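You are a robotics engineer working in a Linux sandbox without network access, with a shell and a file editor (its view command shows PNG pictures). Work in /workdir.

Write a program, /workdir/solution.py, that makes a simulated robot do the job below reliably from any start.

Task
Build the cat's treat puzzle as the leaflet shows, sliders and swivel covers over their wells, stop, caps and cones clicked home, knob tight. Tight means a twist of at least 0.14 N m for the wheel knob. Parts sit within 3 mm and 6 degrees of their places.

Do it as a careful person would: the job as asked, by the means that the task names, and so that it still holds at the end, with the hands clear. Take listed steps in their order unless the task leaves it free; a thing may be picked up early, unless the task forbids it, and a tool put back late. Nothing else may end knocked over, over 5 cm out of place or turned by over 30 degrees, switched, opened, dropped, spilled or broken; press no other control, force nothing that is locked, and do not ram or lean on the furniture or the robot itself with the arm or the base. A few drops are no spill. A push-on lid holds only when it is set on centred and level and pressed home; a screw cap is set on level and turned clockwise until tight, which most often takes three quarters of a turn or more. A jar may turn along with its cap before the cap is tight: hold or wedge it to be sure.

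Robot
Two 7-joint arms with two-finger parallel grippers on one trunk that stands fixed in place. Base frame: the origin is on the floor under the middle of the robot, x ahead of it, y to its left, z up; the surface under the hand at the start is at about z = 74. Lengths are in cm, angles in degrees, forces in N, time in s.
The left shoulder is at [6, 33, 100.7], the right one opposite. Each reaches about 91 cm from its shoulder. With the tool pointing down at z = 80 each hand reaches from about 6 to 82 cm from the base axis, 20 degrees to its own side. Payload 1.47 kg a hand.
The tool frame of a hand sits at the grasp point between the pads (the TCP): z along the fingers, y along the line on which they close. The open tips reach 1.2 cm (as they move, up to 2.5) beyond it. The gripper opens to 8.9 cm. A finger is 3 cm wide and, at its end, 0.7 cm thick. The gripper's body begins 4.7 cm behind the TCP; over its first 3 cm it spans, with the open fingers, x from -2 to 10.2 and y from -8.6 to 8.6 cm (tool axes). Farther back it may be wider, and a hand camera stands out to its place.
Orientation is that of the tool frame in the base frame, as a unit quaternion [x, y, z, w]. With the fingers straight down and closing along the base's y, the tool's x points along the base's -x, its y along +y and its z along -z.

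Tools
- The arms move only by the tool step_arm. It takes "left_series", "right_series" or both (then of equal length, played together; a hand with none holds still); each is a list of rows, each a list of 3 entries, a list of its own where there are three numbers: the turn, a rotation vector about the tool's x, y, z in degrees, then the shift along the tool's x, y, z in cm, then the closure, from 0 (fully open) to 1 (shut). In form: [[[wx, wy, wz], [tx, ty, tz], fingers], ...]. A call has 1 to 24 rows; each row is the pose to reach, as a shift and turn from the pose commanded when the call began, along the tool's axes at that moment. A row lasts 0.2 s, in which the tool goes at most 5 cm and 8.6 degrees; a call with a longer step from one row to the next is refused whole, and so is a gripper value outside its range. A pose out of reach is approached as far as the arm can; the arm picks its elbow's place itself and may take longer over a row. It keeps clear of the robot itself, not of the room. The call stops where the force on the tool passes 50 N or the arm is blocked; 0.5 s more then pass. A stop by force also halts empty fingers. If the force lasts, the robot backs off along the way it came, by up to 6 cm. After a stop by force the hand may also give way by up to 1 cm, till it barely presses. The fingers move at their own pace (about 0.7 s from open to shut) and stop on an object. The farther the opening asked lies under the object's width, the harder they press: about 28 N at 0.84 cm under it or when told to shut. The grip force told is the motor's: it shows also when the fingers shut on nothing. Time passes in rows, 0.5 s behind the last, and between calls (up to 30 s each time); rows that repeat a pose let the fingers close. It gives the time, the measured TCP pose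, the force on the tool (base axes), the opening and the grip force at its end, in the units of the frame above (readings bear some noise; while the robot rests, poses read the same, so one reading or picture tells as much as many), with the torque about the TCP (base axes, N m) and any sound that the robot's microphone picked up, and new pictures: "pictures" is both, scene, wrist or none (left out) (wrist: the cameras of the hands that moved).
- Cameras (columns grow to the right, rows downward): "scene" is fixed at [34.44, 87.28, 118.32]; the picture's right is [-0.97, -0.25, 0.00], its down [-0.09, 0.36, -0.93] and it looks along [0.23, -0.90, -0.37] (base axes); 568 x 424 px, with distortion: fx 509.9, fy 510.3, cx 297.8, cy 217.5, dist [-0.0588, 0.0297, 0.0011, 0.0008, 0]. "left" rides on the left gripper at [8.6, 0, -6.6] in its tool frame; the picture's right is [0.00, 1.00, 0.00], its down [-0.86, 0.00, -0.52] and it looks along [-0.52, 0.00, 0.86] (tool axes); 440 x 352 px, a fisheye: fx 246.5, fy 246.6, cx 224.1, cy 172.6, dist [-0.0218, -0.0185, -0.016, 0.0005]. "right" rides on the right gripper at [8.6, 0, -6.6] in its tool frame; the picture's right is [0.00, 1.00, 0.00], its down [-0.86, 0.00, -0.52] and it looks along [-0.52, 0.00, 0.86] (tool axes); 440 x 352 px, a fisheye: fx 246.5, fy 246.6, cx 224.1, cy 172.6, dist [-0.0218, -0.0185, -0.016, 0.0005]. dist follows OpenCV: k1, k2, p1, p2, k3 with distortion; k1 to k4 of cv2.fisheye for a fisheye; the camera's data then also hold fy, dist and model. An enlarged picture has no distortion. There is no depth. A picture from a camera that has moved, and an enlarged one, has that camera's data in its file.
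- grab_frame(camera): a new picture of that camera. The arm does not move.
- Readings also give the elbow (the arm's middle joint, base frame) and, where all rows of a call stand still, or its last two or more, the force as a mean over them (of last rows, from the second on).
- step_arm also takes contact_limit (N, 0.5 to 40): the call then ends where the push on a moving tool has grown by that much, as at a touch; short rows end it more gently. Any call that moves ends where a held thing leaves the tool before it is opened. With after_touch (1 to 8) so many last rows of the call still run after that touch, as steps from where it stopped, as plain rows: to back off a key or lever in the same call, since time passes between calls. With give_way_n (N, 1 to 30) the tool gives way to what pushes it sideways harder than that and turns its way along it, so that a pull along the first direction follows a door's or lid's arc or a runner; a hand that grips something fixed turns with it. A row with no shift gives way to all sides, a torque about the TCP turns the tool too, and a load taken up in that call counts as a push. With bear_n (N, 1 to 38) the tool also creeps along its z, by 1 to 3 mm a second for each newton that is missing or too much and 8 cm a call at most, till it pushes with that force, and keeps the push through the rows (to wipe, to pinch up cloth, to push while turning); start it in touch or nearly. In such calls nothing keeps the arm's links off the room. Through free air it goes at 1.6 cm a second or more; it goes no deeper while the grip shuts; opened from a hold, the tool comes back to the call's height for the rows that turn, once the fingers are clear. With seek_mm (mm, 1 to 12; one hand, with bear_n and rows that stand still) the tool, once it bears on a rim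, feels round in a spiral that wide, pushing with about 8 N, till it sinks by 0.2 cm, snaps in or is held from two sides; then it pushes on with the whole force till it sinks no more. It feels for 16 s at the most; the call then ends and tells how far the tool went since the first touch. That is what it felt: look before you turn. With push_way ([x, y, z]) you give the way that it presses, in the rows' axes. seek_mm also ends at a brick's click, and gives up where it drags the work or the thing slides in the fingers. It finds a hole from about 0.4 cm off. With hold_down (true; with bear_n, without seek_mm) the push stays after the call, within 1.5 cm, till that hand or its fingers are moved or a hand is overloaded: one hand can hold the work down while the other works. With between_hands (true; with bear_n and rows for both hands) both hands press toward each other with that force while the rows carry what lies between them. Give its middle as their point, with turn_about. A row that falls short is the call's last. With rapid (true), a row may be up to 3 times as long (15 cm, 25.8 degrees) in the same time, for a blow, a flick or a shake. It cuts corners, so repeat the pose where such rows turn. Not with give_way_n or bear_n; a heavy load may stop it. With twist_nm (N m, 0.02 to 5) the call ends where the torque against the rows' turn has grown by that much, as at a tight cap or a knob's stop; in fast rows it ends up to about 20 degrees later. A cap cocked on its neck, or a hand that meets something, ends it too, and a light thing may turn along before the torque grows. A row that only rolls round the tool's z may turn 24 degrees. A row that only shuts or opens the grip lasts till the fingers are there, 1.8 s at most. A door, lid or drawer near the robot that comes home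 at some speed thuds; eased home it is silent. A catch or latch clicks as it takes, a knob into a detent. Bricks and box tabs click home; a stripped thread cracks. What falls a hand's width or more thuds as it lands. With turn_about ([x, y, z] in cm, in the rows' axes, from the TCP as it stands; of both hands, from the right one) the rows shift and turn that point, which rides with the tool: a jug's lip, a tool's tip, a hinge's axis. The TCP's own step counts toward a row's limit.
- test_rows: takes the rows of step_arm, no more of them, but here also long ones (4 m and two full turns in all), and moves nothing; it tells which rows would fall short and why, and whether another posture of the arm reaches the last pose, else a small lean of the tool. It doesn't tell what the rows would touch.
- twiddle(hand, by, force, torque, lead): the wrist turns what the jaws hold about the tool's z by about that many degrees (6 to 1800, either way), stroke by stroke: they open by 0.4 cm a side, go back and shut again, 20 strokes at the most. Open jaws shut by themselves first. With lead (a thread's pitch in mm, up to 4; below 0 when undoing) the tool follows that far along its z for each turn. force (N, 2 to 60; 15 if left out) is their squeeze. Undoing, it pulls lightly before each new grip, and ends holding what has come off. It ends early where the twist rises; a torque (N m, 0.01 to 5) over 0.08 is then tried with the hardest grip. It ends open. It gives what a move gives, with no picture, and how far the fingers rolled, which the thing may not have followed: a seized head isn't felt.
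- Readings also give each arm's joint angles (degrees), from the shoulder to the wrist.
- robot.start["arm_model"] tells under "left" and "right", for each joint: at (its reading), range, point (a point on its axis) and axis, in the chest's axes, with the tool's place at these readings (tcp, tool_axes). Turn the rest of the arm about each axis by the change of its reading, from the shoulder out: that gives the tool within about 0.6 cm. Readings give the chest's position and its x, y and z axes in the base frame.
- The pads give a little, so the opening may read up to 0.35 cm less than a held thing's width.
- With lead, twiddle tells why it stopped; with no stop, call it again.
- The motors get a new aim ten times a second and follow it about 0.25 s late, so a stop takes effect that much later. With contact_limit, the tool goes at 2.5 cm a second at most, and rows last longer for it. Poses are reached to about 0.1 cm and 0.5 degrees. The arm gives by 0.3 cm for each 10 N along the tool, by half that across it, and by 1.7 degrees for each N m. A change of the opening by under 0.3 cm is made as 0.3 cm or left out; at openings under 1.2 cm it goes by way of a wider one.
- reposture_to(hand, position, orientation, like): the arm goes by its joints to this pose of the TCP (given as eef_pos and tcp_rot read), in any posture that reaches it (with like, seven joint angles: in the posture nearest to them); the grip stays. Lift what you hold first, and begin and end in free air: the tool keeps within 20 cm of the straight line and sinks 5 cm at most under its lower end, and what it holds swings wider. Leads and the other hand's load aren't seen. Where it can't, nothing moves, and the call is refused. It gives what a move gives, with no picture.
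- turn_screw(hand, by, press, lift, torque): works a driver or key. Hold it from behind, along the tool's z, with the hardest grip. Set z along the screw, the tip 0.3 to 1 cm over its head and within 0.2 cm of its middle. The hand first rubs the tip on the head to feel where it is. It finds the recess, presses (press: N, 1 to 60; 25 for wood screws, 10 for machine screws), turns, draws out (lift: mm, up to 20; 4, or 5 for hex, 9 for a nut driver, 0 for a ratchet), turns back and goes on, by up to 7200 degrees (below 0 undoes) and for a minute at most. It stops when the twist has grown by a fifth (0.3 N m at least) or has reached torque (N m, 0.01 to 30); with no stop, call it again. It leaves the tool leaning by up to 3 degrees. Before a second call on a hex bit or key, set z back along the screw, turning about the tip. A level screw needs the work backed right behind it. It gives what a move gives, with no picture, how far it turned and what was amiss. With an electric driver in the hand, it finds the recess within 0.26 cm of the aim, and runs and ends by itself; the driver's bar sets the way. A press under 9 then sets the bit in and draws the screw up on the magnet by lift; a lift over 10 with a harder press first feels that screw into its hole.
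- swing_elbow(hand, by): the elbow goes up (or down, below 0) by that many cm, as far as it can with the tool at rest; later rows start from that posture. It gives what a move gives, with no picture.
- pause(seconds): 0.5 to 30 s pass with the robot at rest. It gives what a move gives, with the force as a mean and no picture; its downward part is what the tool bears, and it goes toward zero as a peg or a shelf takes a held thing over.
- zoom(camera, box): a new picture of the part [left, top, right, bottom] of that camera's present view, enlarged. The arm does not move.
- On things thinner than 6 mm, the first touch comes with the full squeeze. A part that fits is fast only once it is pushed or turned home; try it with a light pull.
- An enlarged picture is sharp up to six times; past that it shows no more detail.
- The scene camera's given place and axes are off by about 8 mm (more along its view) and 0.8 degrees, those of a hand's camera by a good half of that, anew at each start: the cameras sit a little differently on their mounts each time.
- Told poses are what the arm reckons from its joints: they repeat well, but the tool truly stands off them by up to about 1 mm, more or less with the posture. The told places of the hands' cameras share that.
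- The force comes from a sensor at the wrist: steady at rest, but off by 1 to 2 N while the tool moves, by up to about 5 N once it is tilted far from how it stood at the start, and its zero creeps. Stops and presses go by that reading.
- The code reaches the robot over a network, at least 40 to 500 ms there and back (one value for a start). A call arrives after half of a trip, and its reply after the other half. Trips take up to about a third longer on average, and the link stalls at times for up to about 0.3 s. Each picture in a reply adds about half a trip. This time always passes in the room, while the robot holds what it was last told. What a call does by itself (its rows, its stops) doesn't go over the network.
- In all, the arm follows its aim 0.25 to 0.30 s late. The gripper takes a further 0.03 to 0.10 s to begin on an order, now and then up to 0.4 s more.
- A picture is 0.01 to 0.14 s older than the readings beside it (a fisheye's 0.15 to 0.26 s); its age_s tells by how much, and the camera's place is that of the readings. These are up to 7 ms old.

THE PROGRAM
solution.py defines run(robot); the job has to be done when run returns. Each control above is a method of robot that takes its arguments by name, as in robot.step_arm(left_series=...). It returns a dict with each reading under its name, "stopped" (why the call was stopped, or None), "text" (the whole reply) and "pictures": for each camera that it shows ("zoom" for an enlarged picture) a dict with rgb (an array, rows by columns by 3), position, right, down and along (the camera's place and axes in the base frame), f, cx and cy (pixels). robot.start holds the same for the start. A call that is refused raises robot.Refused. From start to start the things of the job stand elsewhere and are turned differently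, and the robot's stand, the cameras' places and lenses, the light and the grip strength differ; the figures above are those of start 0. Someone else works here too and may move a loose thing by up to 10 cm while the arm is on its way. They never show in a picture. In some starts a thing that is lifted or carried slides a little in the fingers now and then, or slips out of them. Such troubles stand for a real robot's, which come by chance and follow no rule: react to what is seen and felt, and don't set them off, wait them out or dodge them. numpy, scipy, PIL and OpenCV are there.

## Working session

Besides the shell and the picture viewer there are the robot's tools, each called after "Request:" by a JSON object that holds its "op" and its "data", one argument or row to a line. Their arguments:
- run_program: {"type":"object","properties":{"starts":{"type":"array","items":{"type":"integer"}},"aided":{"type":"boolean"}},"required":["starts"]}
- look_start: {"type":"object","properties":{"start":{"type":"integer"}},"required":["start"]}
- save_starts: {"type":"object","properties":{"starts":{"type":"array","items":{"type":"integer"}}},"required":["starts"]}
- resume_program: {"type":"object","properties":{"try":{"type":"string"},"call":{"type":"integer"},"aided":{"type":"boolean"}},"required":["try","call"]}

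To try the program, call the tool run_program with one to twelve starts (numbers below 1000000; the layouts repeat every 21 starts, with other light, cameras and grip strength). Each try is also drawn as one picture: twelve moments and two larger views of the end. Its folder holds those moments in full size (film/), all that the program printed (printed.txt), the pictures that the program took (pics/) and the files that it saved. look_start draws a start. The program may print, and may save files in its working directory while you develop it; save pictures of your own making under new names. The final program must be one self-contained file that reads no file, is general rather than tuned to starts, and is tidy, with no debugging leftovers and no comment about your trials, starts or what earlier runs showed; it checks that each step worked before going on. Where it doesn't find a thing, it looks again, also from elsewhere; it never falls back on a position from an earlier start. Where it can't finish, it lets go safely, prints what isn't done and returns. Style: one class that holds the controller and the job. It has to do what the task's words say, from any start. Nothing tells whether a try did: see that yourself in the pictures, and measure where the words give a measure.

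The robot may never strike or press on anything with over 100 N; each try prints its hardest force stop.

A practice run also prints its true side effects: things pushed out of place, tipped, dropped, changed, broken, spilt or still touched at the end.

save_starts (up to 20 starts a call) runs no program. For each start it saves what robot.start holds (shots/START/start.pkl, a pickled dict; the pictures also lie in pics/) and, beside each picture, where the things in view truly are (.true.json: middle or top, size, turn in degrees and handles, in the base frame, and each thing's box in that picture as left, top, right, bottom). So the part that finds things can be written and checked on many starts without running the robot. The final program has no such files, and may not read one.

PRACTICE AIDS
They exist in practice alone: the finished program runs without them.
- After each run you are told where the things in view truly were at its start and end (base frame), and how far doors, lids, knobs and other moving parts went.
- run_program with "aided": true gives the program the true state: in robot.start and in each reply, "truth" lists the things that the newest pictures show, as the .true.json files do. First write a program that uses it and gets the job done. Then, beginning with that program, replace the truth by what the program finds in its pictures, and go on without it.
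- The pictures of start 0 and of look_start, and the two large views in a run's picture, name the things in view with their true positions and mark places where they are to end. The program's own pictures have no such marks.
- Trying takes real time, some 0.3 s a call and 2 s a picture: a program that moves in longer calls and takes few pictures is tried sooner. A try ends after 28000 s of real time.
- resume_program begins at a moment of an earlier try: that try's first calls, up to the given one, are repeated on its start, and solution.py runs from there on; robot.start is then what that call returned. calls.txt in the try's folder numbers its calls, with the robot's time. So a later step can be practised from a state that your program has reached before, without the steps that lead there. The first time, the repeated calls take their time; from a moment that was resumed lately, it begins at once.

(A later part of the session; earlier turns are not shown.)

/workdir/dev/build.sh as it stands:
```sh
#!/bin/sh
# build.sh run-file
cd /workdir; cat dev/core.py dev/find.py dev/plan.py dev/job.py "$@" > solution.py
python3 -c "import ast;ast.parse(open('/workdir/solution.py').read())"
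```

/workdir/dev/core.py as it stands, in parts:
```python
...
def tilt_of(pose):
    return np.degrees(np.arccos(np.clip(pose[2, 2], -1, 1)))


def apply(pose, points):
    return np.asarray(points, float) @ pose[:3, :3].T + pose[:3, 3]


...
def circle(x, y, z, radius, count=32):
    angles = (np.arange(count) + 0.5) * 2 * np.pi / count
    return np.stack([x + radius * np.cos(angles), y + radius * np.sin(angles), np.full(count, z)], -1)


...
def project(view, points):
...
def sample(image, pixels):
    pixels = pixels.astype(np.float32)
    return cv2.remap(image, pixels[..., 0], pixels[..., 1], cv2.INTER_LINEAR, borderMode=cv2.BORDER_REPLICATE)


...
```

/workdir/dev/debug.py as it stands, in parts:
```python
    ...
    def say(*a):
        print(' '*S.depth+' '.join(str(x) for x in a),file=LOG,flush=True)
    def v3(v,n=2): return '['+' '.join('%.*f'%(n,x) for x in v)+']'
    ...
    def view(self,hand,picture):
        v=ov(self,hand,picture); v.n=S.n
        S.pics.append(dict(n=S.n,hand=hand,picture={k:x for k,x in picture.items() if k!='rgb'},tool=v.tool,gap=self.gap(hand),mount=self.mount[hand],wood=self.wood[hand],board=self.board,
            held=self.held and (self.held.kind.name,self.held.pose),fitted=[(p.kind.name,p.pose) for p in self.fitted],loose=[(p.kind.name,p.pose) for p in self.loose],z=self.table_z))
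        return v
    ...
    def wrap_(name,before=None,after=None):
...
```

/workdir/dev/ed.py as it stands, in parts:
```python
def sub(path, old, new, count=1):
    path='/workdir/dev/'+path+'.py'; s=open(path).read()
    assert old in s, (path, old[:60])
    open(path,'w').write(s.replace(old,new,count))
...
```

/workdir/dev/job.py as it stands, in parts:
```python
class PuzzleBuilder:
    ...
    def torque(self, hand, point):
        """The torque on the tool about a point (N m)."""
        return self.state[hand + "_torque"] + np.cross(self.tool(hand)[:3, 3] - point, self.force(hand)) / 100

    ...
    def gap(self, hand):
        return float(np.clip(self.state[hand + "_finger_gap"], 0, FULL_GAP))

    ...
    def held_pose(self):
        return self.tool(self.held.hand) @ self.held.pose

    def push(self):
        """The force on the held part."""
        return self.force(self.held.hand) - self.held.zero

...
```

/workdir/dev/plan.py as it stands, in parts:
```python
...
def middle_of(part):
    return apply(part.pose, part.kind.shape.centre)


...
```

```bash
cd /workdir; cat dev/debug.py dev/run_full.py dev/run_knob.py dev/lib.py dev/ed.py dev/show.py dev/pp.py
```

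```text
# ================= development only
import pickle, time, traceback
def instrument(robot):
    LOG=open('log.txt','w'); S=Record(n=0,depth=0,pics=[],fits=[])
    def say(*a):
        print(' '*S.depth+' '.join(str(x) for x in a),file=LOG,flush=True)
    def v3(v,n=2): return '['+' '.join('%.*f'%(n,x) for x in v)+']'
    def d6(d): return v3(d[:3])+v3(np.degrees(d[3:]),1)
    P=PuzzleBuilder
    oc=P.call
    def call(self,name,**a):
        S.n+=1
        try: r=oc(self,name,**a)
        except Exception as e:
            say('#%d'%S.n,name,'REFUSED',e); raise
        extra=[l for l in r['text'].split('\n') if l.strip() and not l.startswith(('left_','right_','chest','time')) and 'allow' not in l and 'picture' not in l]
        hand=a.get('hand') or ('left' if 'left_series' in a else 'right')
        opts={k:v for k,v in a.items() if not k.endswith('series') and k not in('position','orientation','like','hand')}
        st=r.get('stopped') or ''
        extra=[l for l in extra if not (st and st[:30] in l)]
        if 'changed by as much' in st: st='TOUCH'
        if name not in('zoom','grab_frame') and (st or extra or (opts and name!='reposture_to') or norm(self.force(hand))>7):
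            t=self.tool(hand)
            say(' #%d'%S.n,hand[0],name[:4],' '.join('%s=%s'%(k[:7],v) for k,v in opts.items()),v3(t[:3,3]),'F',v3(self.state[hand+'_contact_force'],1),'Tz %.2f'%self.state[hand+'_torque'][2],'gap %.2f'%self.gap(hand),st[:200],' / '.join(extra)[:300])
        return r
    P.call=call
    ov=P.view
    def view(self,hand,picture):
        v=ov(self,hand,picture); v.n=S.n
        S.pics.append(dict(n=S.n,hand=hand,picture={k:x for k,x in picture.items() if k!='rgb'},tool=v.tool,gap=self.gap(hand),mount=self.mount[hand],wood=self.wood[hand],board=self.board,
            held=self.held and (self.held.kind.name,self.held.pose),fitted=[(p.kind.name,p.pose) for p in self.fitted],loose=[(p.kind.name,p.pose) for p in self.loose],z=self.table_z))
        return v
    P.view=view
    def wrap_(name,before=None,after=None):
        if not hasattr(P,name): return
        f=getattr(P,name)
        def g(self,*a,**k):
            m=before(self,*a,**k) if before else None
            try: r=f(self,*a,**k)
            except Exception as e:
                if not getattr(e,'told',0): say('!!',name,'#%d'%S.n,repr(e)); e.told=1
                raise
            if after: after(self,m,r,*a,**k)
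            return r
        setattr(P,name,g)
    def joints(b,h): return v3(b.state[h+'_joint angles'],0)
    def pitch(t): return np.degrees(np.arcsin(t[2,0]))
    wrap_('do',lambda b,s:say('==',s.kind.name,'#%d t=%.0f'%(S.n,b.state['time_s'])))
    wrap_('calibrate',None,lambda b,m,r,h,v:say('calib',h,'z %.2f'%r,d6(difference(b.mount[h]@rigid(CAMERA),rigid(CAMERA))),v3(b.board[:3,3])))
    wrap_('take_stock',None,lambda b,m,r,*a:say('stock',len(b.loose),' '.join('%s(%.0f,%.0f)%.2f'%(p.kind.name[:3],*middle_of(p)[:2],p.score) for p in b.loose)))
    wrap_('inspect',lambda b,h,p:middle_of(p),lambda b,m,r,h,p:say(' inspect #%d'%S.n,h,v3(middle_of(p)),'moved',v3(middle_of(p)-m),'score %.2f'%p.score))
    wrap_('pick',None,lambda b,m,r,*a:say(' picked',r.hand,'final' if r.final else 'relay'+v3(r.end[:2,3],0),'pitch %.0f cost %.1f gap %.2f'%(pitch(b.tool(r.hand)),r.cost,b.gap(r.hand)),joints(b,r.hand)))
    def last(name):
        f=[f for f in S.fits[-40:] if (f[1]=='board')==(name=='board') and S.n-f[0][0]<2]
        return 'sh %.2f/%d x%d'%(max(x[3] for x in f),f[-1][4],len(f)) if f else ''
    wrap_('see_held',lambda b,*a:b.held.pose,lambda b,m,r,*a:say(' held #%d'%r.n,d6(difference(b.held.pose,m)),last('p')))
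    wrap_('see_board',lambda b,*a:b.board,lambda b,m,r,*a:say(' board #%d'%S.n,d6(difference(b.board,m,m[:3,:3])),'z %.2f'%b.board[2,3],last('board')))
    wrap_('lower',lambda b,*a:(b.tool(b.held.hand),S.n),lambda b,m,r,s,p:say(' LOWERED',s.kind.name,r,'left %.2f'%((inv(b.board)@b.held_pose())[2,3]-p[2,3]),'calls',S.n-m[1],'gave(tool)',v3(((b.tool(b.held.hand)-m[0])[:3,3]@hand_turn(heading_of(m[0]),0))[:2]),'board',v3(((b.tool(b.held.hand)-m[0])[:3,3]@b.board[:3,:3])[:2]),'pitch %.0f'%pitch(m[0]),joints(b,b.held.hand)))
    wrap_('twist',None,lambda b,m,r,*a:say('   twist %.2f'%r) if abs(r)>.06 else None)
    wrap_('locate',None,lambda b,m,r,v,p,*a:say(' CHECK #%d'%v.n,p.kind.name,d6(difference(p.pose,p.step.pose)),r,last('p')))
    wrap_('look_round',lambda b,h,k,p:(say(' look_round #%d'%S.n,k.name,v3(p,0)),len(b.loose))[1],lambda b,m,r,*a:say(' found',' '.join('%s%s%.2f'%(p.kind.name[:3],v3(middle_of(p),1),p.score) for p in b.loose[m:])))
    wrap_('park',lambda b,h:norm(b.tool(h)[:2,3]-(36,40*SIDE[h]))>2 and joints(b,h),lambda b,m,r,h:m and say(' parked',h,m))
    for n in ('review','screw','adjust','put_aside','recover'): wrap_(n,lambda b,*a,n=n:say(' >>',n,'#%d'%S.n))
    for n in ('travel','route','align','press','guide','screw','set_down','insert','grasp','fetch','carry_out'): wrap_(n)
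    of=globals()['fit']
    def fit_(views,shape,*a,**k):
        r=of(views,shape,*a,**k)
        name='board' if shape is BOARD else next((n for n,s in SHAPES.items() if s is shape),'hand')
        S.fits.append(([getattr(v,'n',-1) for v in views],name,r.pose,r.share,r.seen)); return r
    globals()['fit']=fit_
    S.say=say
    return S
def dump(S,b):
    pickle.dump(dict(pics=S.pics,fits=S.fits,mount=b.mount,board=b.board,strangers=b.strangers,bare=b.bare),open('dbg.pkl','wb'))
def run(robot):
    S=instrument(robot); b=PuzzleBuilder(robot); t=time.time()
    import builtins
    globals()['print']=lambda *a,**k:(builtins.print(*a,**k) if 'file' in k or 'rouble' not in str(a[0]) else None)
    try: b.build()
    except Exception: S.say(traceback.format_exc()); print('CRASH')
    finally:
        S.say('END calls',S.n,'real %.0f cpu %.0f'%(time.time()-t,time.process_time())); dump(S,b)
def run(robot):
    S=instrument(robot); b=PuzzleBuilder(robot); t=time.time()
    try:
        for hand in HANDS: b.park(hand)
        b.do(STEPS[5]); b.do(STEPS[8]); b.do(STEPS[-2])
        st=STEPS[-1]
        b.insert(st,b.fetch(st)); h=b.held.hand
        S.say('KNOB AT',S.n,h,b.tool(h).round(2).tolist())
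        for k in range(4):
            r=b.call("twiddle", hand=h, by=360, force=15, torque=0.2, lead=1.5)
            S.say(r['text'])
            b.wide_view(h)
            if k and 'twist' in r['text']: break
        b.release(); b.in_place(b.fitted[-1])
    except Exception: S.say(traceback.format_exc()); print('CRASH')
    finally:
        S.say('END calls',S.n,'real %.0f'%(time.time()-t)); dump(S,b)
import sys,pickle,time,glob; sys.path.insert(0,'/workdir/dev')
exec(''.join(open(f'/workdir/dev/{n}.py').read() for n in ('core','find','plan','job','draw')))
from truth import truth
np.set_printoptions(precision=2,suppress=True,linewidth=170)
def sub(path, old, new, count=1):
    path='/workdir/dev/'+path+'.py'; s=open(path).read()
    assert old in s, (path, old[:60])
    open(path,'w').write(s.replace(old,new,count))
def cut(path, start, end, new):
    path='/workdir/dev/'+path+'.py'; s=open(path).read(); i=s.index(start); j=s.index(end,i) if end else len(s)
    open(path,'w').write(s[:i]+new+s[j:])
# show.py run cols zoom n1 n2 ... : pictures with the last fits made on them
exec(open('/workdir/dev/lib.py').read())
def load(run):
    D=pickle.load(open(f'/workdir/runs/{run}/dbg.pkl','rb')); D['run']=run
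    fs=sorted((f for f in glob.glob(f'/workdir/runs/{run}/pics/*.png') if '/000_' not in f),key=lambda f:int(f.split('/')[-1].split('_')[0]))
    for p,f in zip(D['pics'][::-1],fs[::-1]): p['file']=f
    D['byn']={p['n']:p for p in D['pics']}; return D
def getview(D,n):
    p=D['byn'][n]; f=p['file']
    v=make_view(dict(p['picture'],rgb=cv2.imread(f)[...,::-1]),p['tool'],p['gap'],p['mount']); v.table=p['wood']; v.info=p; v.n=n
    return v
if __name__=='__main__':
    D=load(sys.argv[1]); ims=[];L=[]
    for n in map(int,sys.argv[4:]):
        v=getview(D,n); best={}
        for ns,name,pose,share,seen in D['fits']:
            if n in ns and (name not in best or share>best[name][1]): best[name]=(pose,share)
        bl=[(SHAPES[k],p) for k,(p,s) in best.items() if k!='board']+[(KINDS[k].shape,v.info['board']@p) for k,p in v.info['fitted']]
        im=overlay(v,[(SHAPES[k],p,(0,255,0)) for k,(p,s) in best.items() if k!='board']+[(v.hand,v.tool,(255,200,0))],float(sys.argv[3]))
        if 'board' in best:
            im2=overlay(v,[(BOARD,best['board'][0],(0,0,255))],float(sys.argv[3]),blockers=bl); base=overlay(v,[],float(sys.argv[3])); im=np.where((im2!=base).any(2,keepdims=True),im2,im)
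        ims.append(im); L.append(f'{n} '+' '.join('%s %.2f'%(k,s) for k,(p,s) in best.items()))
    montage(ims,int(sys.argv[2]),labels=L)
# pp.py cols zoom run:n ... : plain pictures (with o suffix: fit overlays)
exec(open('/workdir/dev/show.py').read().split("if __name__")[0])
DD={}; ims=[]; L=[]
for a in sys.argv[3:]:
    run,ns=a.split(':')
    if '_start' not in run: run=run.replace('_','_start')
    D=DD.setdefault(run,None) or load(run); DD[run]=D
    for n in ns.split(','):
        o=n.endswith('o'); n=int(n.rstrip('o'))
        n=min(k for k in D['byn'] if k>=n)
        v=getview(D,n); best={}; Z=float(sys.argv[2])
        for nn,name,pose,share,seen in D['fits']:
            if o and n in nn and (name not in best or share>best[name][1]): best[name]=(pose,share)
        bl=[(SHAPES[k],p) for k,(p,s) in best.items() if k!='board']+[(KINDS[k].shape,v.info['board']@p) for k,p in v.info['fitted']]
        im=overlay(v,[(SHAPES[k],p,(0,255,0)) for k,(p,s) in best.items() if k!='board'],Z)
        if 'board' in best:
            im2=overlay(v,[(BOARD,best['board'][0],(0,0,255))],Z,blockers=bl); base=overlay(v,[],Z); im=np.where((im2!=base).any(2,keepdims=True),im2,im)
        ims.append(im); L.append(f'{run[-8:]} {n} '+' '.join('%s %.2f'%(k,s) for k,(p,s) in best.items()))
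montage(ims,int(sys.argv[1]),labels=L)
```

```bash
cd /workdir; cat > /tmp/e.py <<'EOF'
exec(open('/workdir/dev/ed.py').read())
sub('debug',"""        extra=[l for l in r['text'].split('\\n') if l.strip() and not l.startswith(('left_','right_','chest','time')) and 'allow' not in l and 'picture' not in l]""",
"""        if name=='test_rows':
            say(' #%d'%S.n,'test_rows',len(a.get('left_series') or a.get('right_series')),repr(r['text'])[:600],[k for k in r if not k.startswith(('left','right'))]); return r
        extra=[l for l in r['text'].split('\\n') if l.strip() and not l.startswith(('left_','right_','chest','time')) and 'allow' not in l and 'picture' not in l and 'stops so far' not in l]""")
sub('debug',"""'moved',v3(middle_of(p)-m),'score %.2f'%p.score))""","""'moved',v3(middle_of(p)-m),'score %.2f tilt %.0f'%(p.score,tilt_of(p.pose))))""")
sub('debug',"""s.kind.name,r,'left""","""s.kind.name,r[0],'beside %.1f'%r[1],'left""")
sub('debug',"""    wrap_('twist',None,lambda b,m,r,*a:say('   twist %.2f'%r) if abs(r)>.06 else None)
""","""    def sw_after(b,m,r,h,point,deg,way,**k):
        if b.held and b.held.kind.form=='knob' and b.held.step:
            if deg<0:
                S.turned-=deg; tw=b.torque(h,point)[2]
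                if abs(tw-S.tz)>.05 or norm(b.push())>6 or r: say('   twist #%d turned %.0f by %.1f %.3f'%(S.n,S.turned,deg,tw-S.tz),'F',v3(b.push(),1),'gap %.2f'%b.gap(h),r or '')
            else: S.tz=b.torque(h,point)[2]
    wrap_('swing',None,sw_after)
    def sc_before(b):
        S.turned=0; S.tz=b.torque(b.held.hand,b.held_pose()[:3,3])[2]; say(' >> screw #%d'%S.n); return b.held_pose()
    wrap_('screw',sc_before,lambda b,m,r:say(' SCREWED #%d turned %.0f'%(S.n,S.turned),v3((b.held_pose()-m)[:3,3])))
    wrap_('stroke_ends',None,lambda b,m,r,*a:say('  stroke ends',r))
""")
sub('debug',"""lambda b,h,k,p:(say(' look_round""","""lambda b,k,p:(say(' look_round""")
sub('debug',"""'%s%s%.2f'%(p.kind.name[:3],v3(middle_of(p),1),p.score) for p in b.loose[m:]""","""'%s%s%.2f/%.0f'%(p.kind.name[:3],v3(middle_of(p),1),p.score,tilt_of(p.pose)) for p in b.loose[m:]""")
sub('debug',"""('review','screw','adjust','put_aside','recover'): wrap_(n,lambda b,*a,n=n:""","""('review','take_again','put_aside','recover','look_over_board','survey','grip_anew'): wrap_(n,lambda b,*a,n=n,**k:""")
sub('debug',"""'guide','screw','set_down'""","""'guide','look_at','set_down'""")
sub('debug',"""    S.say=say
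""","""    def hole_(view,kind,pose):
        radii = 0.7 * kind.hole, (kind.hole + kind.widths[0] / 2) / 2
        inner, outer = (sample(view.rgb, project(view, apply(pose, circle(0, 0, kind.height, radius)))[None])[0].sum(1) for radius in radii)
        r=oh(view,kind,pose); say('  hole',kind.name,'%.2f'%np.median(inner / (outer + 0.01)),r); return r
    oh=globals()['shows_hole']; globals()['shows_hole']=hole_
    S.say=say
""")
EOF
python3 /tmp/e.py; cp dev/debug.py dev/debug_ok.py; sh dev/build.sh dev/debug.py dev/run_full.py; ls runs | tail -8; ls runs/011_start2 | head
```

```text
009_start3
010_start0
011_start0
011_start10
011_start2
011_start3
011_start6
011_start7
calls.txt
dbg.pkl
film
film.png
log.txt
pics
printed.txt
solution.py
```

Request:
{"op": "run_program", "data": {
  "starts": [0,6,2,10]
}}

```text
start 0: the program ran to its end; ended at 1199 s after 773 calls; force stops 0; side effects: none; picture: runs/012_start0/film.png
truly, at the start (base frame, cm): puzzle board middle [46.0, -0.3, 77.0], turned 7.0 degrees; red slider middle [44.6, 27.1, 75.3], turned 121.0 degrees; yellow slider middle [68.1, 13.8, 75.3], turned 50.0 degrees; green slider middle [59.8, 25.3, 75.3], turned 105.0 degrees; blue slider middle [71.7, 0.0, 75.3], turned -160.0 degrees; swivel cover middle [38.7, 16.6, 75.2], turned -90.0 degrees; swivel cover middle [68.9, 38.6, 75.2], turned 172.0 degrees; swivel cover middle [74.9, 19.2, 75.2], turned -4.0 degrees; treat hat middle [70.5, -32.7, 75.4], turned -1.0 degrees; treat hat middle [43.5, -20.1, 75.4], turned 62.0 degrees; treat wheel middle [49.3, -30.9, 75.3], turned -91.0 degrees; track stop middle [67.3, -13.0, 75.3], turned -87.0 degrees; pin cap middle [67.4, 30.8, 74.8], turned -109.0 degrees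; pin cap middle [83.2, 28.8, 74.8], turned -100.0 degrees; pin cap middle [73.6, 31.3, 74.8], turned 25.0 degrees; paw cone middle [30.7, -29.5, 75.1], turned 46.0 degrees
truly, at the end (base frame, cm): puzzle board middle [46.0, -0.3, 77.0], turned 7.0 degrees; red slider middle [35.3, -9.2, 77.5], turned -173.0 degrees; yellow slider middle [40.4, -8.6, 77.5], turned 7.0 degrees; green slider middle [45.5, -7.8, 77.5], turned -173.0 degrees; blue slider middle [50.7, -7.2, 77.5], turned -173.0 degrees; swivel cover middle [37.9, 4.8, 77.4], turned 8.0 degrees; swivel cover middle [42.7, 5.4, 77.4], turned 8.0 degrees; swivel cover middle [33.2, 4.3, 77.4], turned 8.0 degrees; treat hat middle [40.7, -2.2, 77.6], turned 36.0 degrees; treat hat middle [34.5, -3.1, 77.6], turned 67.0 degrees; treat wheel middle [53.1, 6.1, 77.5], turned -49.0 degrees; track stop middle [55.7, -6.6, 77.5], turned -172.0 degrees; pin cap middle [42.4, 7.7, 77.8], turned -142.0 degrees; pin cap middle [32.8, 6.5, 77.8], turned 128.0 degrees; pin cap middle [37.6, 7.1, 77.8], turned -18.0 degrees; paw cone middle [59.3, -0.4, 78.2], turned -53.0 degrees
The puzzle is built.

start 6: the program ran to its end; ended at 1398 s after 848 calls; force stops 0; side effects: none; picture: runs/012_start6/film.png
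truly, at the start (base frame, cm): puzzle board middle [66.0, 4.5, 77.0], turned -90.0 degrees; red slider middle [69.2, 34.2, 75.3], turned 124.0 degrees; yellow slider middle [75.0, 25.6, 75.3], turned 24.0 degrees; green slider middle [46.2, 16.1, 75.3], turned -66.0 degrees; blue slider middle [46.2, 39.8, 75.3], turned -105.0 degrees; swivel cover middle [36.9, 27.5, 75.2], turned 103.0 degrees; swivel cover middle [92.0, 30.8, 75.2], turned -119.0 degrees; swivel cover middle [37.9, 13.6, 75.2], turned -24.0 degrees; treat hat middle [45.4, 4.2, 75.4], turned -4.0 degrees; treat hat middle [50.2, -24.5, 75.4], turned 147.0 degrees; treat wheel middle [58.9, -24.9, 75.3], turned 179.0 degrees; track stop middle [36.0, -9.7, 75.3], turned 77.0 degrees; pin cap middle [64.5, 47.1, 74.8], turned -126.0 degrees; pin cap middle [67.5, 28.5, 74.8], turned 75.0 degrees; pin cap middle [73.2, 50.6, 74.8], turned 24.0 degrees; paw cone middle [70.9, -15.6, 75.1], turned 62.0 degrees
truly, at the end (base frame, cm): puzzle board middle [65.9, 4.4, 77.0], turned -91.0 degrees; red slider middle [58.4, 16.3, 77.5], turned 89.0 degrees; yellow slider middle [58.5, 11.0, 77.5], turned -91.0 degrees; green slider middle [58.3, 5.8, 77.5], turned -91.0 degrees; blue slider middle [58.4, 0.7, 77.5], turned 89.0 degrees; swivel cover middle [72.0, 7.0, 77.4], turned -91.0 degrees; swivel cover middle [72.0, 16.6, 77.4], turned -91.0 degrees; swivel cover middle [72.0, 11.8, 77.4], turned -91.0 degrees; treat hat middle [64.7, 10.0, 77.6], turned -2.0 degrees; treat hat middle [64.8, 16.2, 77.6], turned -169.0 degrees; treat wheel middle [71.2, -3.4, 77.5], turned 160.0 degrees; track stop middle [58.3, -4.4, 77.5], turned 90.0 degrees; pin cap middle [74.3, 6.9, 77.8], turned -158.0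 degrees; pin cap middle [74.4, 16.5, 77.8], turned 59.0 degrees; pin cap middle [74.3, 11.7, 77.8], turned -1.0 degrees; paw cone middle [64.0, -4.6, 78.2], turned 55.0 degrees
The puzzle is built.

start 2: the program ran to its end; ended at 1170 s after 796 calls; force stops 0; side effects: none; picture: runs/012_start2/film.png
truly, at the start (base frame, cm): puzzle board middle [59.0, 0.8, 77.0], turned -5.0 degrees; red slider middle [55.7, 24.4, 75.3], turned -155.0 degrees; yellow slider middle [70.7, 20.6, 75.3], turned -27.0 degrees; green slider middle [81.3, 34.9, 75.3], turned -164.0 degrees; blue slider middle [38.6, 10.4, 75.3], turned -141.0 degrees; swivel cover middle [75.1, 48.7, 75.2], turned 9.0 degrees; swivel cover middle [63.9, 40.0, 75.2], turned 13.0 degrees; swivel cover middle [68.4, 30.2, 75.2], turned -154.0 degrees; treat hat middle [79.4, -33.8, 75.4], turned -156.0 degrees; treat hat middle [76.1, -22.2, 75.4], turned 68.0 degrees; treat wheel middle [63.7, -26.4, 75.3], turned -179.0 degrees; track stop middle [47.8, -24.6, 75.3], turned -115.0 degrees; pin cap middle [31.9, 34.1, 74.8], turned 77.0 degrees; pin cap middle [46.7, 23.6, 74.8], turned 148.0 degrees; pin cap middle [54.7, 30.8, 74.8], turned 151.0 degrees; paw cone middle [49.5, -19.0, 75.1], turned 2.0 degrees
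truly, at the end (base frame, cm): puzzle board middle [58.9, 0.8, 77.0], turned -4.0 degrees; red slider middle [46.5, -5.7, 77.5], turned 175.0 degrees; yellow slider middle [51.7, -6.1, 77.5], turned -5.0 degrees; green slider middle [56.9, -6.6, 77.5], turned 176.0 degrees; blue slider middle [62.1, -6.9, 77.5], turned 176.0 degrees; swivel cover middle [47.3, 7.8, 77.4], turned -2.0 degrees; swivel cover middle [56.8, 7.0, 77.4], turned -4.0 degrees; swivel cover middle [52.0, 7.4, 77.4], turned -4.0 degrees; treat hat middle [47.0, 0.5, 77.6], turned -131.0 degrees; treat hat middle [53.3, 0.0, 77.6], turned 108.0 degrees; treat wheel middle [67.1, 5.6, 77.5], turned -166.0 degrees; track stop middle [67.1, -7.4, 77.5], turned 176.0 degrees; pin cap middle [56.9, 9.4, 77.8], turned 46.0 degrees; pin cap middle [52.1, 9.8, 77.8], turned 139.0 degrees; pin cap middle [47.4, 10.1, 77.8], turned 122.0 degrees; paw cone middle [63.5, -1.4, 78.2], turned -65.0 degrees
The puzzle is built.

start 10: the program ran to its end; ended at 1667 s after 954 calls; force stops 0; side effects: none; picture: runs/012_start10/film.png
truly, at the start (base frame, cm): puzzle board middle [71.6, 3.7, 77.0], turned -90.0 degrees; red slider middle [77.7, 35.1, 75.3], turned -25.0 degrees; yellow slider middle [51.3, 29.5, 75.3], turned 20.0 degrees; green slider middle [58.9, 27.6, 75.3], turned -100.0 degrees; blue slider middle [69.9, 50.1, 75.3], turned 48.0 degrees; swivel cover middle [53.8, 8.0, 75.2], turned 10.0 degrees; swivel cover middle [71.8, 24.7, 75.2], turned -42.0 degrees; swivel cover middle [85.7, 33.2, 75.2], turned 6.0 degrees; treat hat middle [58.5, -42.4, 75.4], turned -38.0 degrees; treat hat middle [77.1, -17.9, 75.4], turned 32.0 degrees; treat wheel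 middle [66.3, -27.8, 75.3], turned 127.0 degrees; track stop middle [46.2, 0.7, 75.3], turned -50.0 degrees; pin cap middle [63.7, 44.8, 74.8], turned 148.0 degrees; pin cap middle [80.8, 23.3, 74.8], turned 179.0 degrees; pin cap middle [47.9, 10.5, 74.8], turned -79.0 degrees; paw cone middle [88.4, -26.3, 75.1], turned -157.0 degrees
truly, at the end (base frame, cm): puzzle board middle [71.2, 3.5, 77.0], turned -91.0 degrees; red slider middle [64.0, 15.4, 77.5], turned -91.0 degrees; yellow slider middle [63.9, 10.2, 77.5], turned 89.0 degrees; green slider middle [63.8, 5.1, 77.5], turned -91.0 degrees; blue slider middle [63.7, -0.2, 77.5], turned -91.0 degrees; swivel cover middle [77.4, 10.8, 77.4], turned -90.0 degrees; swivel cover middle [77.6, 15.6, 77.4], turned -91.0 degrees; swivel cover middle [77.3, 6.1, 77.4], turned -91.0 degrees; treat hat middle [70.2, 15.4, 77.6], turned 82.0 degrees; treat hat middle [70.2, 9.1, 77.6], turned 90.0 degrees; treat wheel middle [76.5, -4.4, 77.5], turned 72.0 degrees; track stop middle [63.5, -5.2, 77.5], turned -91.0 degrees; pin cap middle [79.7, 5.9, 77.8], turned -152.0 degrees; pin cap middle [79.8, 10.7, 77.8], turned 175.0 degrees; pin cap middle [79.9, 15.5, 77.8], turned 10.0 degrees; paw cone middle [69.4, 3.0, 78.2], turned -30.0 degrees
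The puzzle is built.
```

```bash
cd /workdir; cp solution.py dev/sol_012.py; for s in 0 6 2 10; do echo "--- $s"; grep -E '!!|>> (rec|put|take|surv|look|review)|REFUSED|test_rows|stroke ends|SCREWED|twist #|END|found|hole' runs/012_start$s/log.txt | cut -c1-330; done
```

```text
--- 0
 >> survey #2
  hole cap 0.97 False
  hole cap 1.01 False
  hole cap 1.06 False
  hole hat 0.98 False
  hole hat 1.12 False
!! align #403 RuntimeError('the fingers would be in the way of the cone')
 >> recover #403
 >> put_aside #404
  hole knob 1.01 False
 #628 test_rows 12 'every row is in reach' ['stopped', 'text', 'every row is in reach', 'pictures']
 #629 test_rows 12 'every row is in reach' ['stopped', 'text', 'every row is in reach', 'pictures']
  stroke ends [72, -72]
   twist #752 turned 2208 by -30.0 0.061 F [0.6 -0.8 0.2] gap 2.97 
   twist #753 turned 2232 by -24.0 0.363 F [0.2 -0.3 0.1] gap 2.97 
   twist #757 turned 2234 by -1.5 0.359 F [0.8 0.1 -0.1] gap 3.00 
 SCREWED #757 turned 2234 [0.03 0.18 -0.96]
 >> review #762
 >> look_over_board #762
END calls 773 real 3311 cpu 42
--- 6
 >> survey #2
  hole cap 1.02 False
  hole cap 0.94 False
  hole cap 1.00 False
  hole hat 0.99 False
  hole hat 1.05 False
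!! align #486 RuntimeError('the fingers would be in the way of the cone')
 >> recover #486
 >> put_aside #487
!! travel #590 RuntimeError('the right arm was stopped in row 3 (right hand): the arm was blocked; the commanded pose is now the measured one')
 >> recover #590
 >> put_aside #591
  hole knob 1.00 False
 #692 test_rows 10 'every row is in reach' ['stopped', 'text', 'every row is in reach', 'pictures']
 #693 test_rows 11 'every row is in reach' ['stopped', 'text', 'every row is in reach', 'pictures']
  stroke ends [60, -66]
   twist #695 turned 30 by -30.0 0.060 F [-0.7 0.6 2.2] gap 3.00 
   twist #696 turned 60 by -30.0 0.056 F [0.1 2.7 1.3] gap 3.00 
   twist #697 turned 66 by -6.0 0.077 F [0.0 3.0 1.3] gap 3.00 
   twist #745 turned 822 by -6.0 0.052 F [0.0 -0.6 2.6] gap 3.00 
   twist #769 turned 1200 by -6.0 0.054 F [-0.8 -0.6 -0.3] gap 2.97 
   twist #777 turned 1326 by -6.0 0.053 F [0.0 0.2 0.3] gap 3.00 
   twist #784 turned 1446 by -30.0 0.073 F [0.4 2.9 0.0] gap 3.00 
   twist #800 turned 1698 by -30.0 0.053 F [-0.6 0.2 0.0] gap 2.97 
   twist #801 turned 1704 by -6.0 0.063 F [-0.4 0.0 -0.2] gap 2.97 
   twist #809 turned 1830 by -6.0 0.053 F [-0.1 -0.4 -0.2] gap 2.92 
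   twist #830 turned 2142 by -30.0 0.071 F [0.3 0.0 -0.1] gap 2.97 
   twist #831 turned 2159 by -16.9 0.252 F [0.6 -0.2 -0.3] gap 3.00 
   twist #832 turned 2160 by -1.5 0.252 F [0.1 -0.1 -0.3] gap 3.00 
 SCREWED #832 turned 2160 [-0.15 -0.09 -1.05]
 >> review #837
 >> look_over_board #837
END calls 848 real 3843 cpu 45
--- 2
 >> survey #2
  hole cap 1.01 False
  hole cap 1.02 False
  hole cap 0.97 False
  hole hat 1.00 False
  hole hat 1.01 False
  hole knob 0.98 False
 #640 test_rows 11 'every row is in reach' ['stopped', 'text', 'every row is in reach', 'pictures']
 #641 test_rows 10 'every row is in reach' ['stopped', 'text', 'every row is in reach', 'pictures']
  stroke ends [66, -60]
   twist #666 turned 402 by -30.0 0.050 F [0.2 -0.4 -0.1] gap 3.01 
   twist #676 turned 564 by -6.0 0.051 F [-1.1 -0.7 0.0] gap 2.94 
   twist #698 turned 906 by -30.0 0.050 F [0.0 -0.4 3.1] gap 3.01 
   twist #708 turned 1068 by -6.0 0.052 F [-2.0 1.6 -0.2] gap 3.01 
   twist #748 turned 1698 by -6.0 0.052 F [3.8 1.9 0.2] gap 3.01 
   twist #764 turned 1950 by -6.0 0.051 F [-0.8 -0.2 -2.5] gap 2.94 
   twist #778 turned 2166 by -30.0 0.195 F [-3.7 1.8 -0.1] gap 3.01 
   twist #779 turned 2171 by -4.7 0.213 F [-2.3 1.6 -0.2] gap 3.01 
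   twist #780 turned 2173 by -2.8 0.252 F [-2.1 1.1 -0.2] gap 3.01 
 SCREWED #780 turned 2173 [-0.17 0.07 -0.70]
 >> review #785
 >> look_over_board #785
END calls 796 real 3327 cpu 47
--- 10
 >> survey #2
!! travel #86 RuntimeError('the left arm was stopped in row 5 (left hand): the held thing left the tool; the commanded pose is now the measured one')
 >> recover #86
 found yel[52.0 27.0 75.3]0.88/0
  hole cap 0.95 False
  hole cap 0.95 False
  hole cap 1.00 False
  hole hat 1.01 False
  hole hat 0.99 False
!! align #398 RuntimeError('the fingers would be in the way of the hat')
 >> recover #398
 >> put_aside #399
  hole hat 1.14 False
!! align #544 RuntimeError('the fingers would be in the way of the cone')
 >> recover #544
 >> put_aside #545
!! align #564 RuntimeError('the fingers would be in the way of the cone')
 >> recover #564
 >> put_aside #565
!! align #629 RuntimeError('the fingers would be in the way of the cone')
 >> recover #629
 >> put_aside #630
  hole knob 1.04 False
 #778 test_rows 9 'every row is in reach' ['stopped', 'text', 'every row is in reach', 'pictures']
 #779 test_rows 7 'every row is in reach' ['stopped', 'text', 'every row is in reach', 'pictures']
  stroke ends [54, -42]
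   twist #838 turned 810 by -6.0 0.064 F [-0.7 2.2 0.1] gap 2.99 
   twist #872 turned 1284 by -30.0 0.053 F [-1.8 1.5 0.3] gap 2.99 
   twist #901 turned 1674 by -6.0 0.059 F [-0.4 3.0 0.0] gap 2.99 
   twist #935 turned 2148 by -30.0 0.085 F [-0.8 2.9 0.4] gap 2.99 
   twist #936 turned 2154 by -6.0 0.148 F [-0.5 1.6 0.4] gap 2.99 
   twist #940 turned 2163 by -8.7 0.218 F [1.8 -2.4 0.4] gap 2.99 
   twist #941 turned 2165 by -2.4 0.214 F [1.1 -1.4 0.0] gap 2.99 
 SCREWED #941 turned 2165 [-0.55 -0.48 -0.98]
 >> review #946
 >> look_over_board #946
END calls 954 real 4432 cpu 46
```

View /workdir/runs/012_start10/film.png

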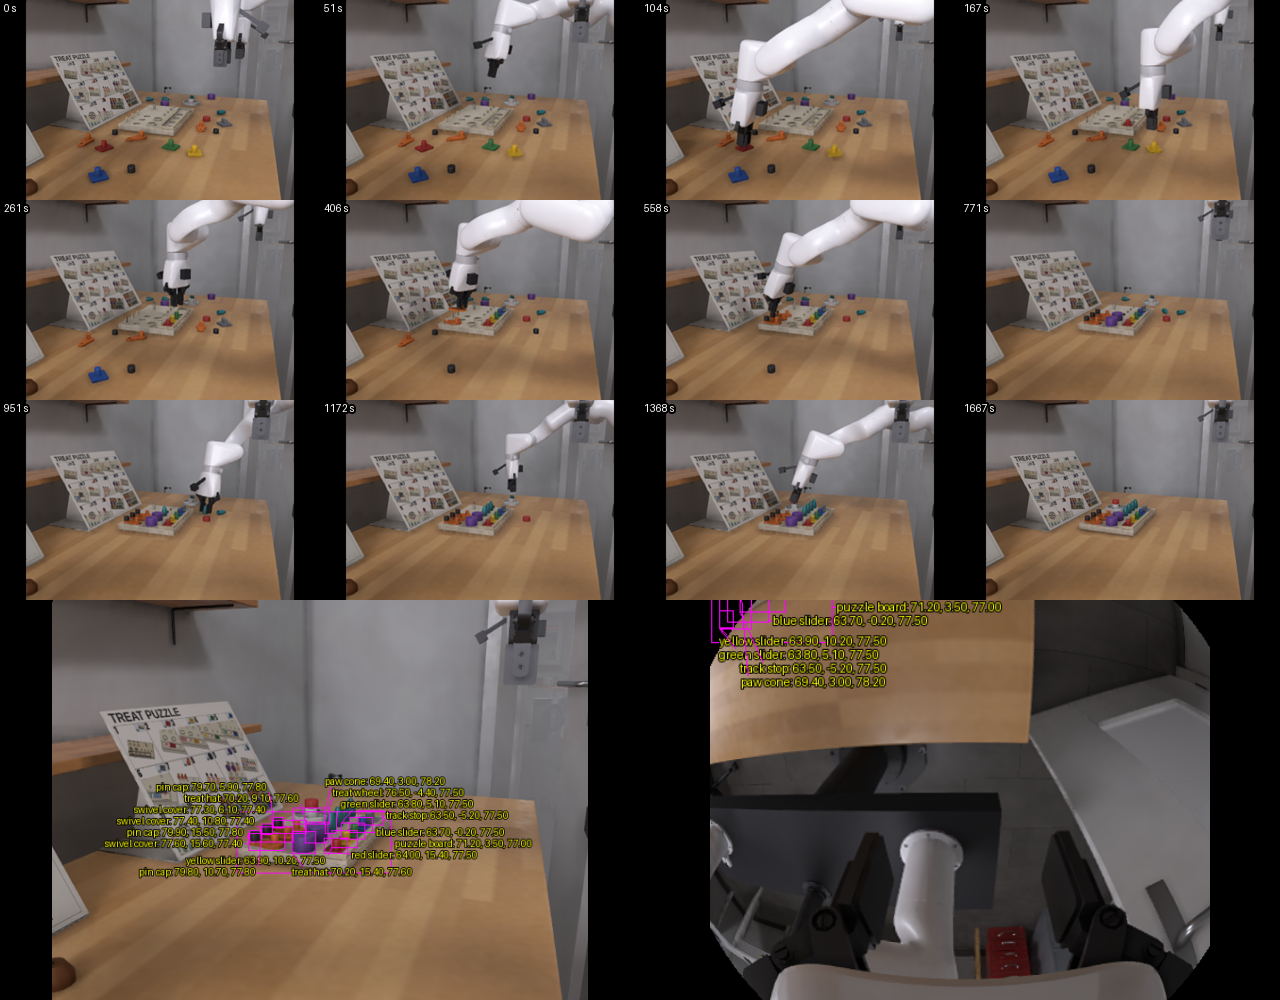

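```bash
cd /workdir; grep -n -B14 -A22 'arm was blocked' runs/012_start6/log.txt | cut -c1-230 | head -70; grep -n -E '^ *(58[4-9]|59[0-2])\b' runs/012_start6/calls.txt | cut -c1-250
```

```text
365- #566 r step contact=8 [64.18 -4.47 80.61] F [-1.0 0.8 0.7] Tz 0.02 gap 2.16  
366- #567 r step contact=4 [64.23 -4.49 79.26] F [-1.1 0.4 1.1] Tz 0.02 gap 2.16 TOUCH 
367- LOWERED cone True beside 0.8 left 0.15 calls 1 gave(tool) [-0.01 0.05] board [0.02 0.05] pitch 0 [6 50 28 77 -25 59 -36]
368- #573 r step contact=4 [64.24 -4.50 82.66] F [-1.3 0.5 1.3] Tz 0.01 gap 0.00 TOUCH 
369- #574 r step  [64.26 -4.45 82.65] F [-2.8 -0.7 7.4] Tz 0.02 gap 0.00  
370- #575 r step  [64.37 -4.40 82.65] F [-3.6 -0.7 13.8] Tz 0.01 gap 0.00  
371- #576 r step  [64.41 -4.35 82.64] F [-5.1 -1.4 19.8] Tz 0.00 gap 0.00  
372- #577 r step  [64.30 -4.43 82.56] F [-8.6 -3.7 25.8] Tz 0.03 gap 0.00  heard: snap
373- board #581 [0.00 -0.04 0.01][0.0 0.0 -0.0] z 76.21 sh 0.75/821 x1
374- CHECK #580 cone [0.08 0.04 -0.00][0.1 -0.1 149.3] True sh 0.96/50 x1
375-== cone #581 t=925
376- inspect #584 right [74.14 -33.86 75.14] moved [-0.02 0.01 0.02] score 0.97 tilt 90
377- #586 r step contact=6 [73.75 -34.35 77.21] F [-0.3 -0.2 0.6] Tz 0.02 gap 3.59  
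378- picked right relay[60 -36] pitch -30 cost 11.4 gap 2.19 [-13 46 8 87 35 39 90]
379: #590 r step  [62.30 -37.27 80.59] F [-0.5 -0.3 0.2] Tz 0.01 gap 2.19 stopped in row 3 (right hand): the arm was blocked; the commanded pose is now the measured one the right forearm leant on something, up to 17 N
380:!! travel #590 RuntimeError('the right arm was stopped in row 3 (right hand): the arm was blocked; the commanded pose is now the measured one')
381- >> recover #590
382- #591 r paus seconds=1 [62.31 -37.25 80.60] F [-0.5 -0.4 0.1] Tz 0.01 gap 2.19  
383- >> put_aside #591
384- #592 r step contact=15 [62.30 -37.37 84.68] F [-0.4 -0.3 0.3] Tz 0.00 gap 2.19  
385- #594 r step contact=5 [60.56 -36.46 77.92] F [-0.7 0.4 0.7] Tz 0.01 gap 2.19  
386- #595 r step contact=3 [60.63 -36.39 77.19] F [-0.8 0.3 0.6] Tz 0.00 gap 2.19 TOUCH 
387- inspect #600 right [59.89 -36.20 75.18] moved [-0.16 -0.21 0.01] score 0.94 tilt 90
388- #602 r step contact=6 [60.49 -36.60 77.19] F [-0.7 0.8 0.8] Tz 0.04 gap 3.56  
389- picked right relay[52 -32] pitch -30 cost 11.9 gap 2.16 [-26 53 27 73 -7 84 32]
390- held #606 [-0.05 0.04 0.08][0.1 -0.7 0.5] sh 0.91/56 x1
391- #607 r step contact=5 [51.88 -34.03 77.51] F [-0.1 -0.2 0.9] Tz 0.03 gap 2.16  
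392- #608 r step contact=3 [52.03 -34.14 76.68] F [-0.2 -0.6 1.2] Tz -0.01 gap 2.16 TOUCH 
393- parked right [-88 76 72 116 -17 58 -100]
394- inspect #614 right [51.97 -32.04 76.03] moved [-0.12 0.01 0.12] score 0.97 tilt 0
395- #616 r step contact=6 [51.95 -32.04 76.95] F [-0.8 0.5 0.5] Tz 0.02 gap 3.56  
396- picked right final pitch -0 cost 0.2 gap 2.16 [-6 16 7 131 -4 34 3]
397- held #620 [0.01 0.05 0.03][0.2 0.7 -0.2] sh 1.00/52 x1
398- board #621 [-0.02 0.00 0.03][0.0 0.0 -0.0] z 76.24 sh 0.71/559 x1
399- #622 r step contact=8 [64.13 -8.76 80.60] F [-0.7 0.7 0.5] Tz 0.02 gap 2.16  
400- held #623 [-0.00 0.01 0.01][-0.1 0.3 -0.2] sh 1.00/52 x1
401- board #624 [0.04 0.01 -0.03][0.0 0.0 0.0] z 76.20 sh 0.74/456 x1
402- #625 r step contact=8 [64.17 -8.65 80.64] F [-0.7 0.6 0.4] Tz 0.02 gap 2.16  
584:584 932.9 s zoom
585:585 935.4 s step_arm
586:586 937.9 s step_arm
587:587 939.7 s step_arm
588:588 940.8 s step_arm
589:589 947.2 s step_arm
590:590 948.5 s step_arm
591:591 950.2 s pause
592:592 953.4 s step_arm
```

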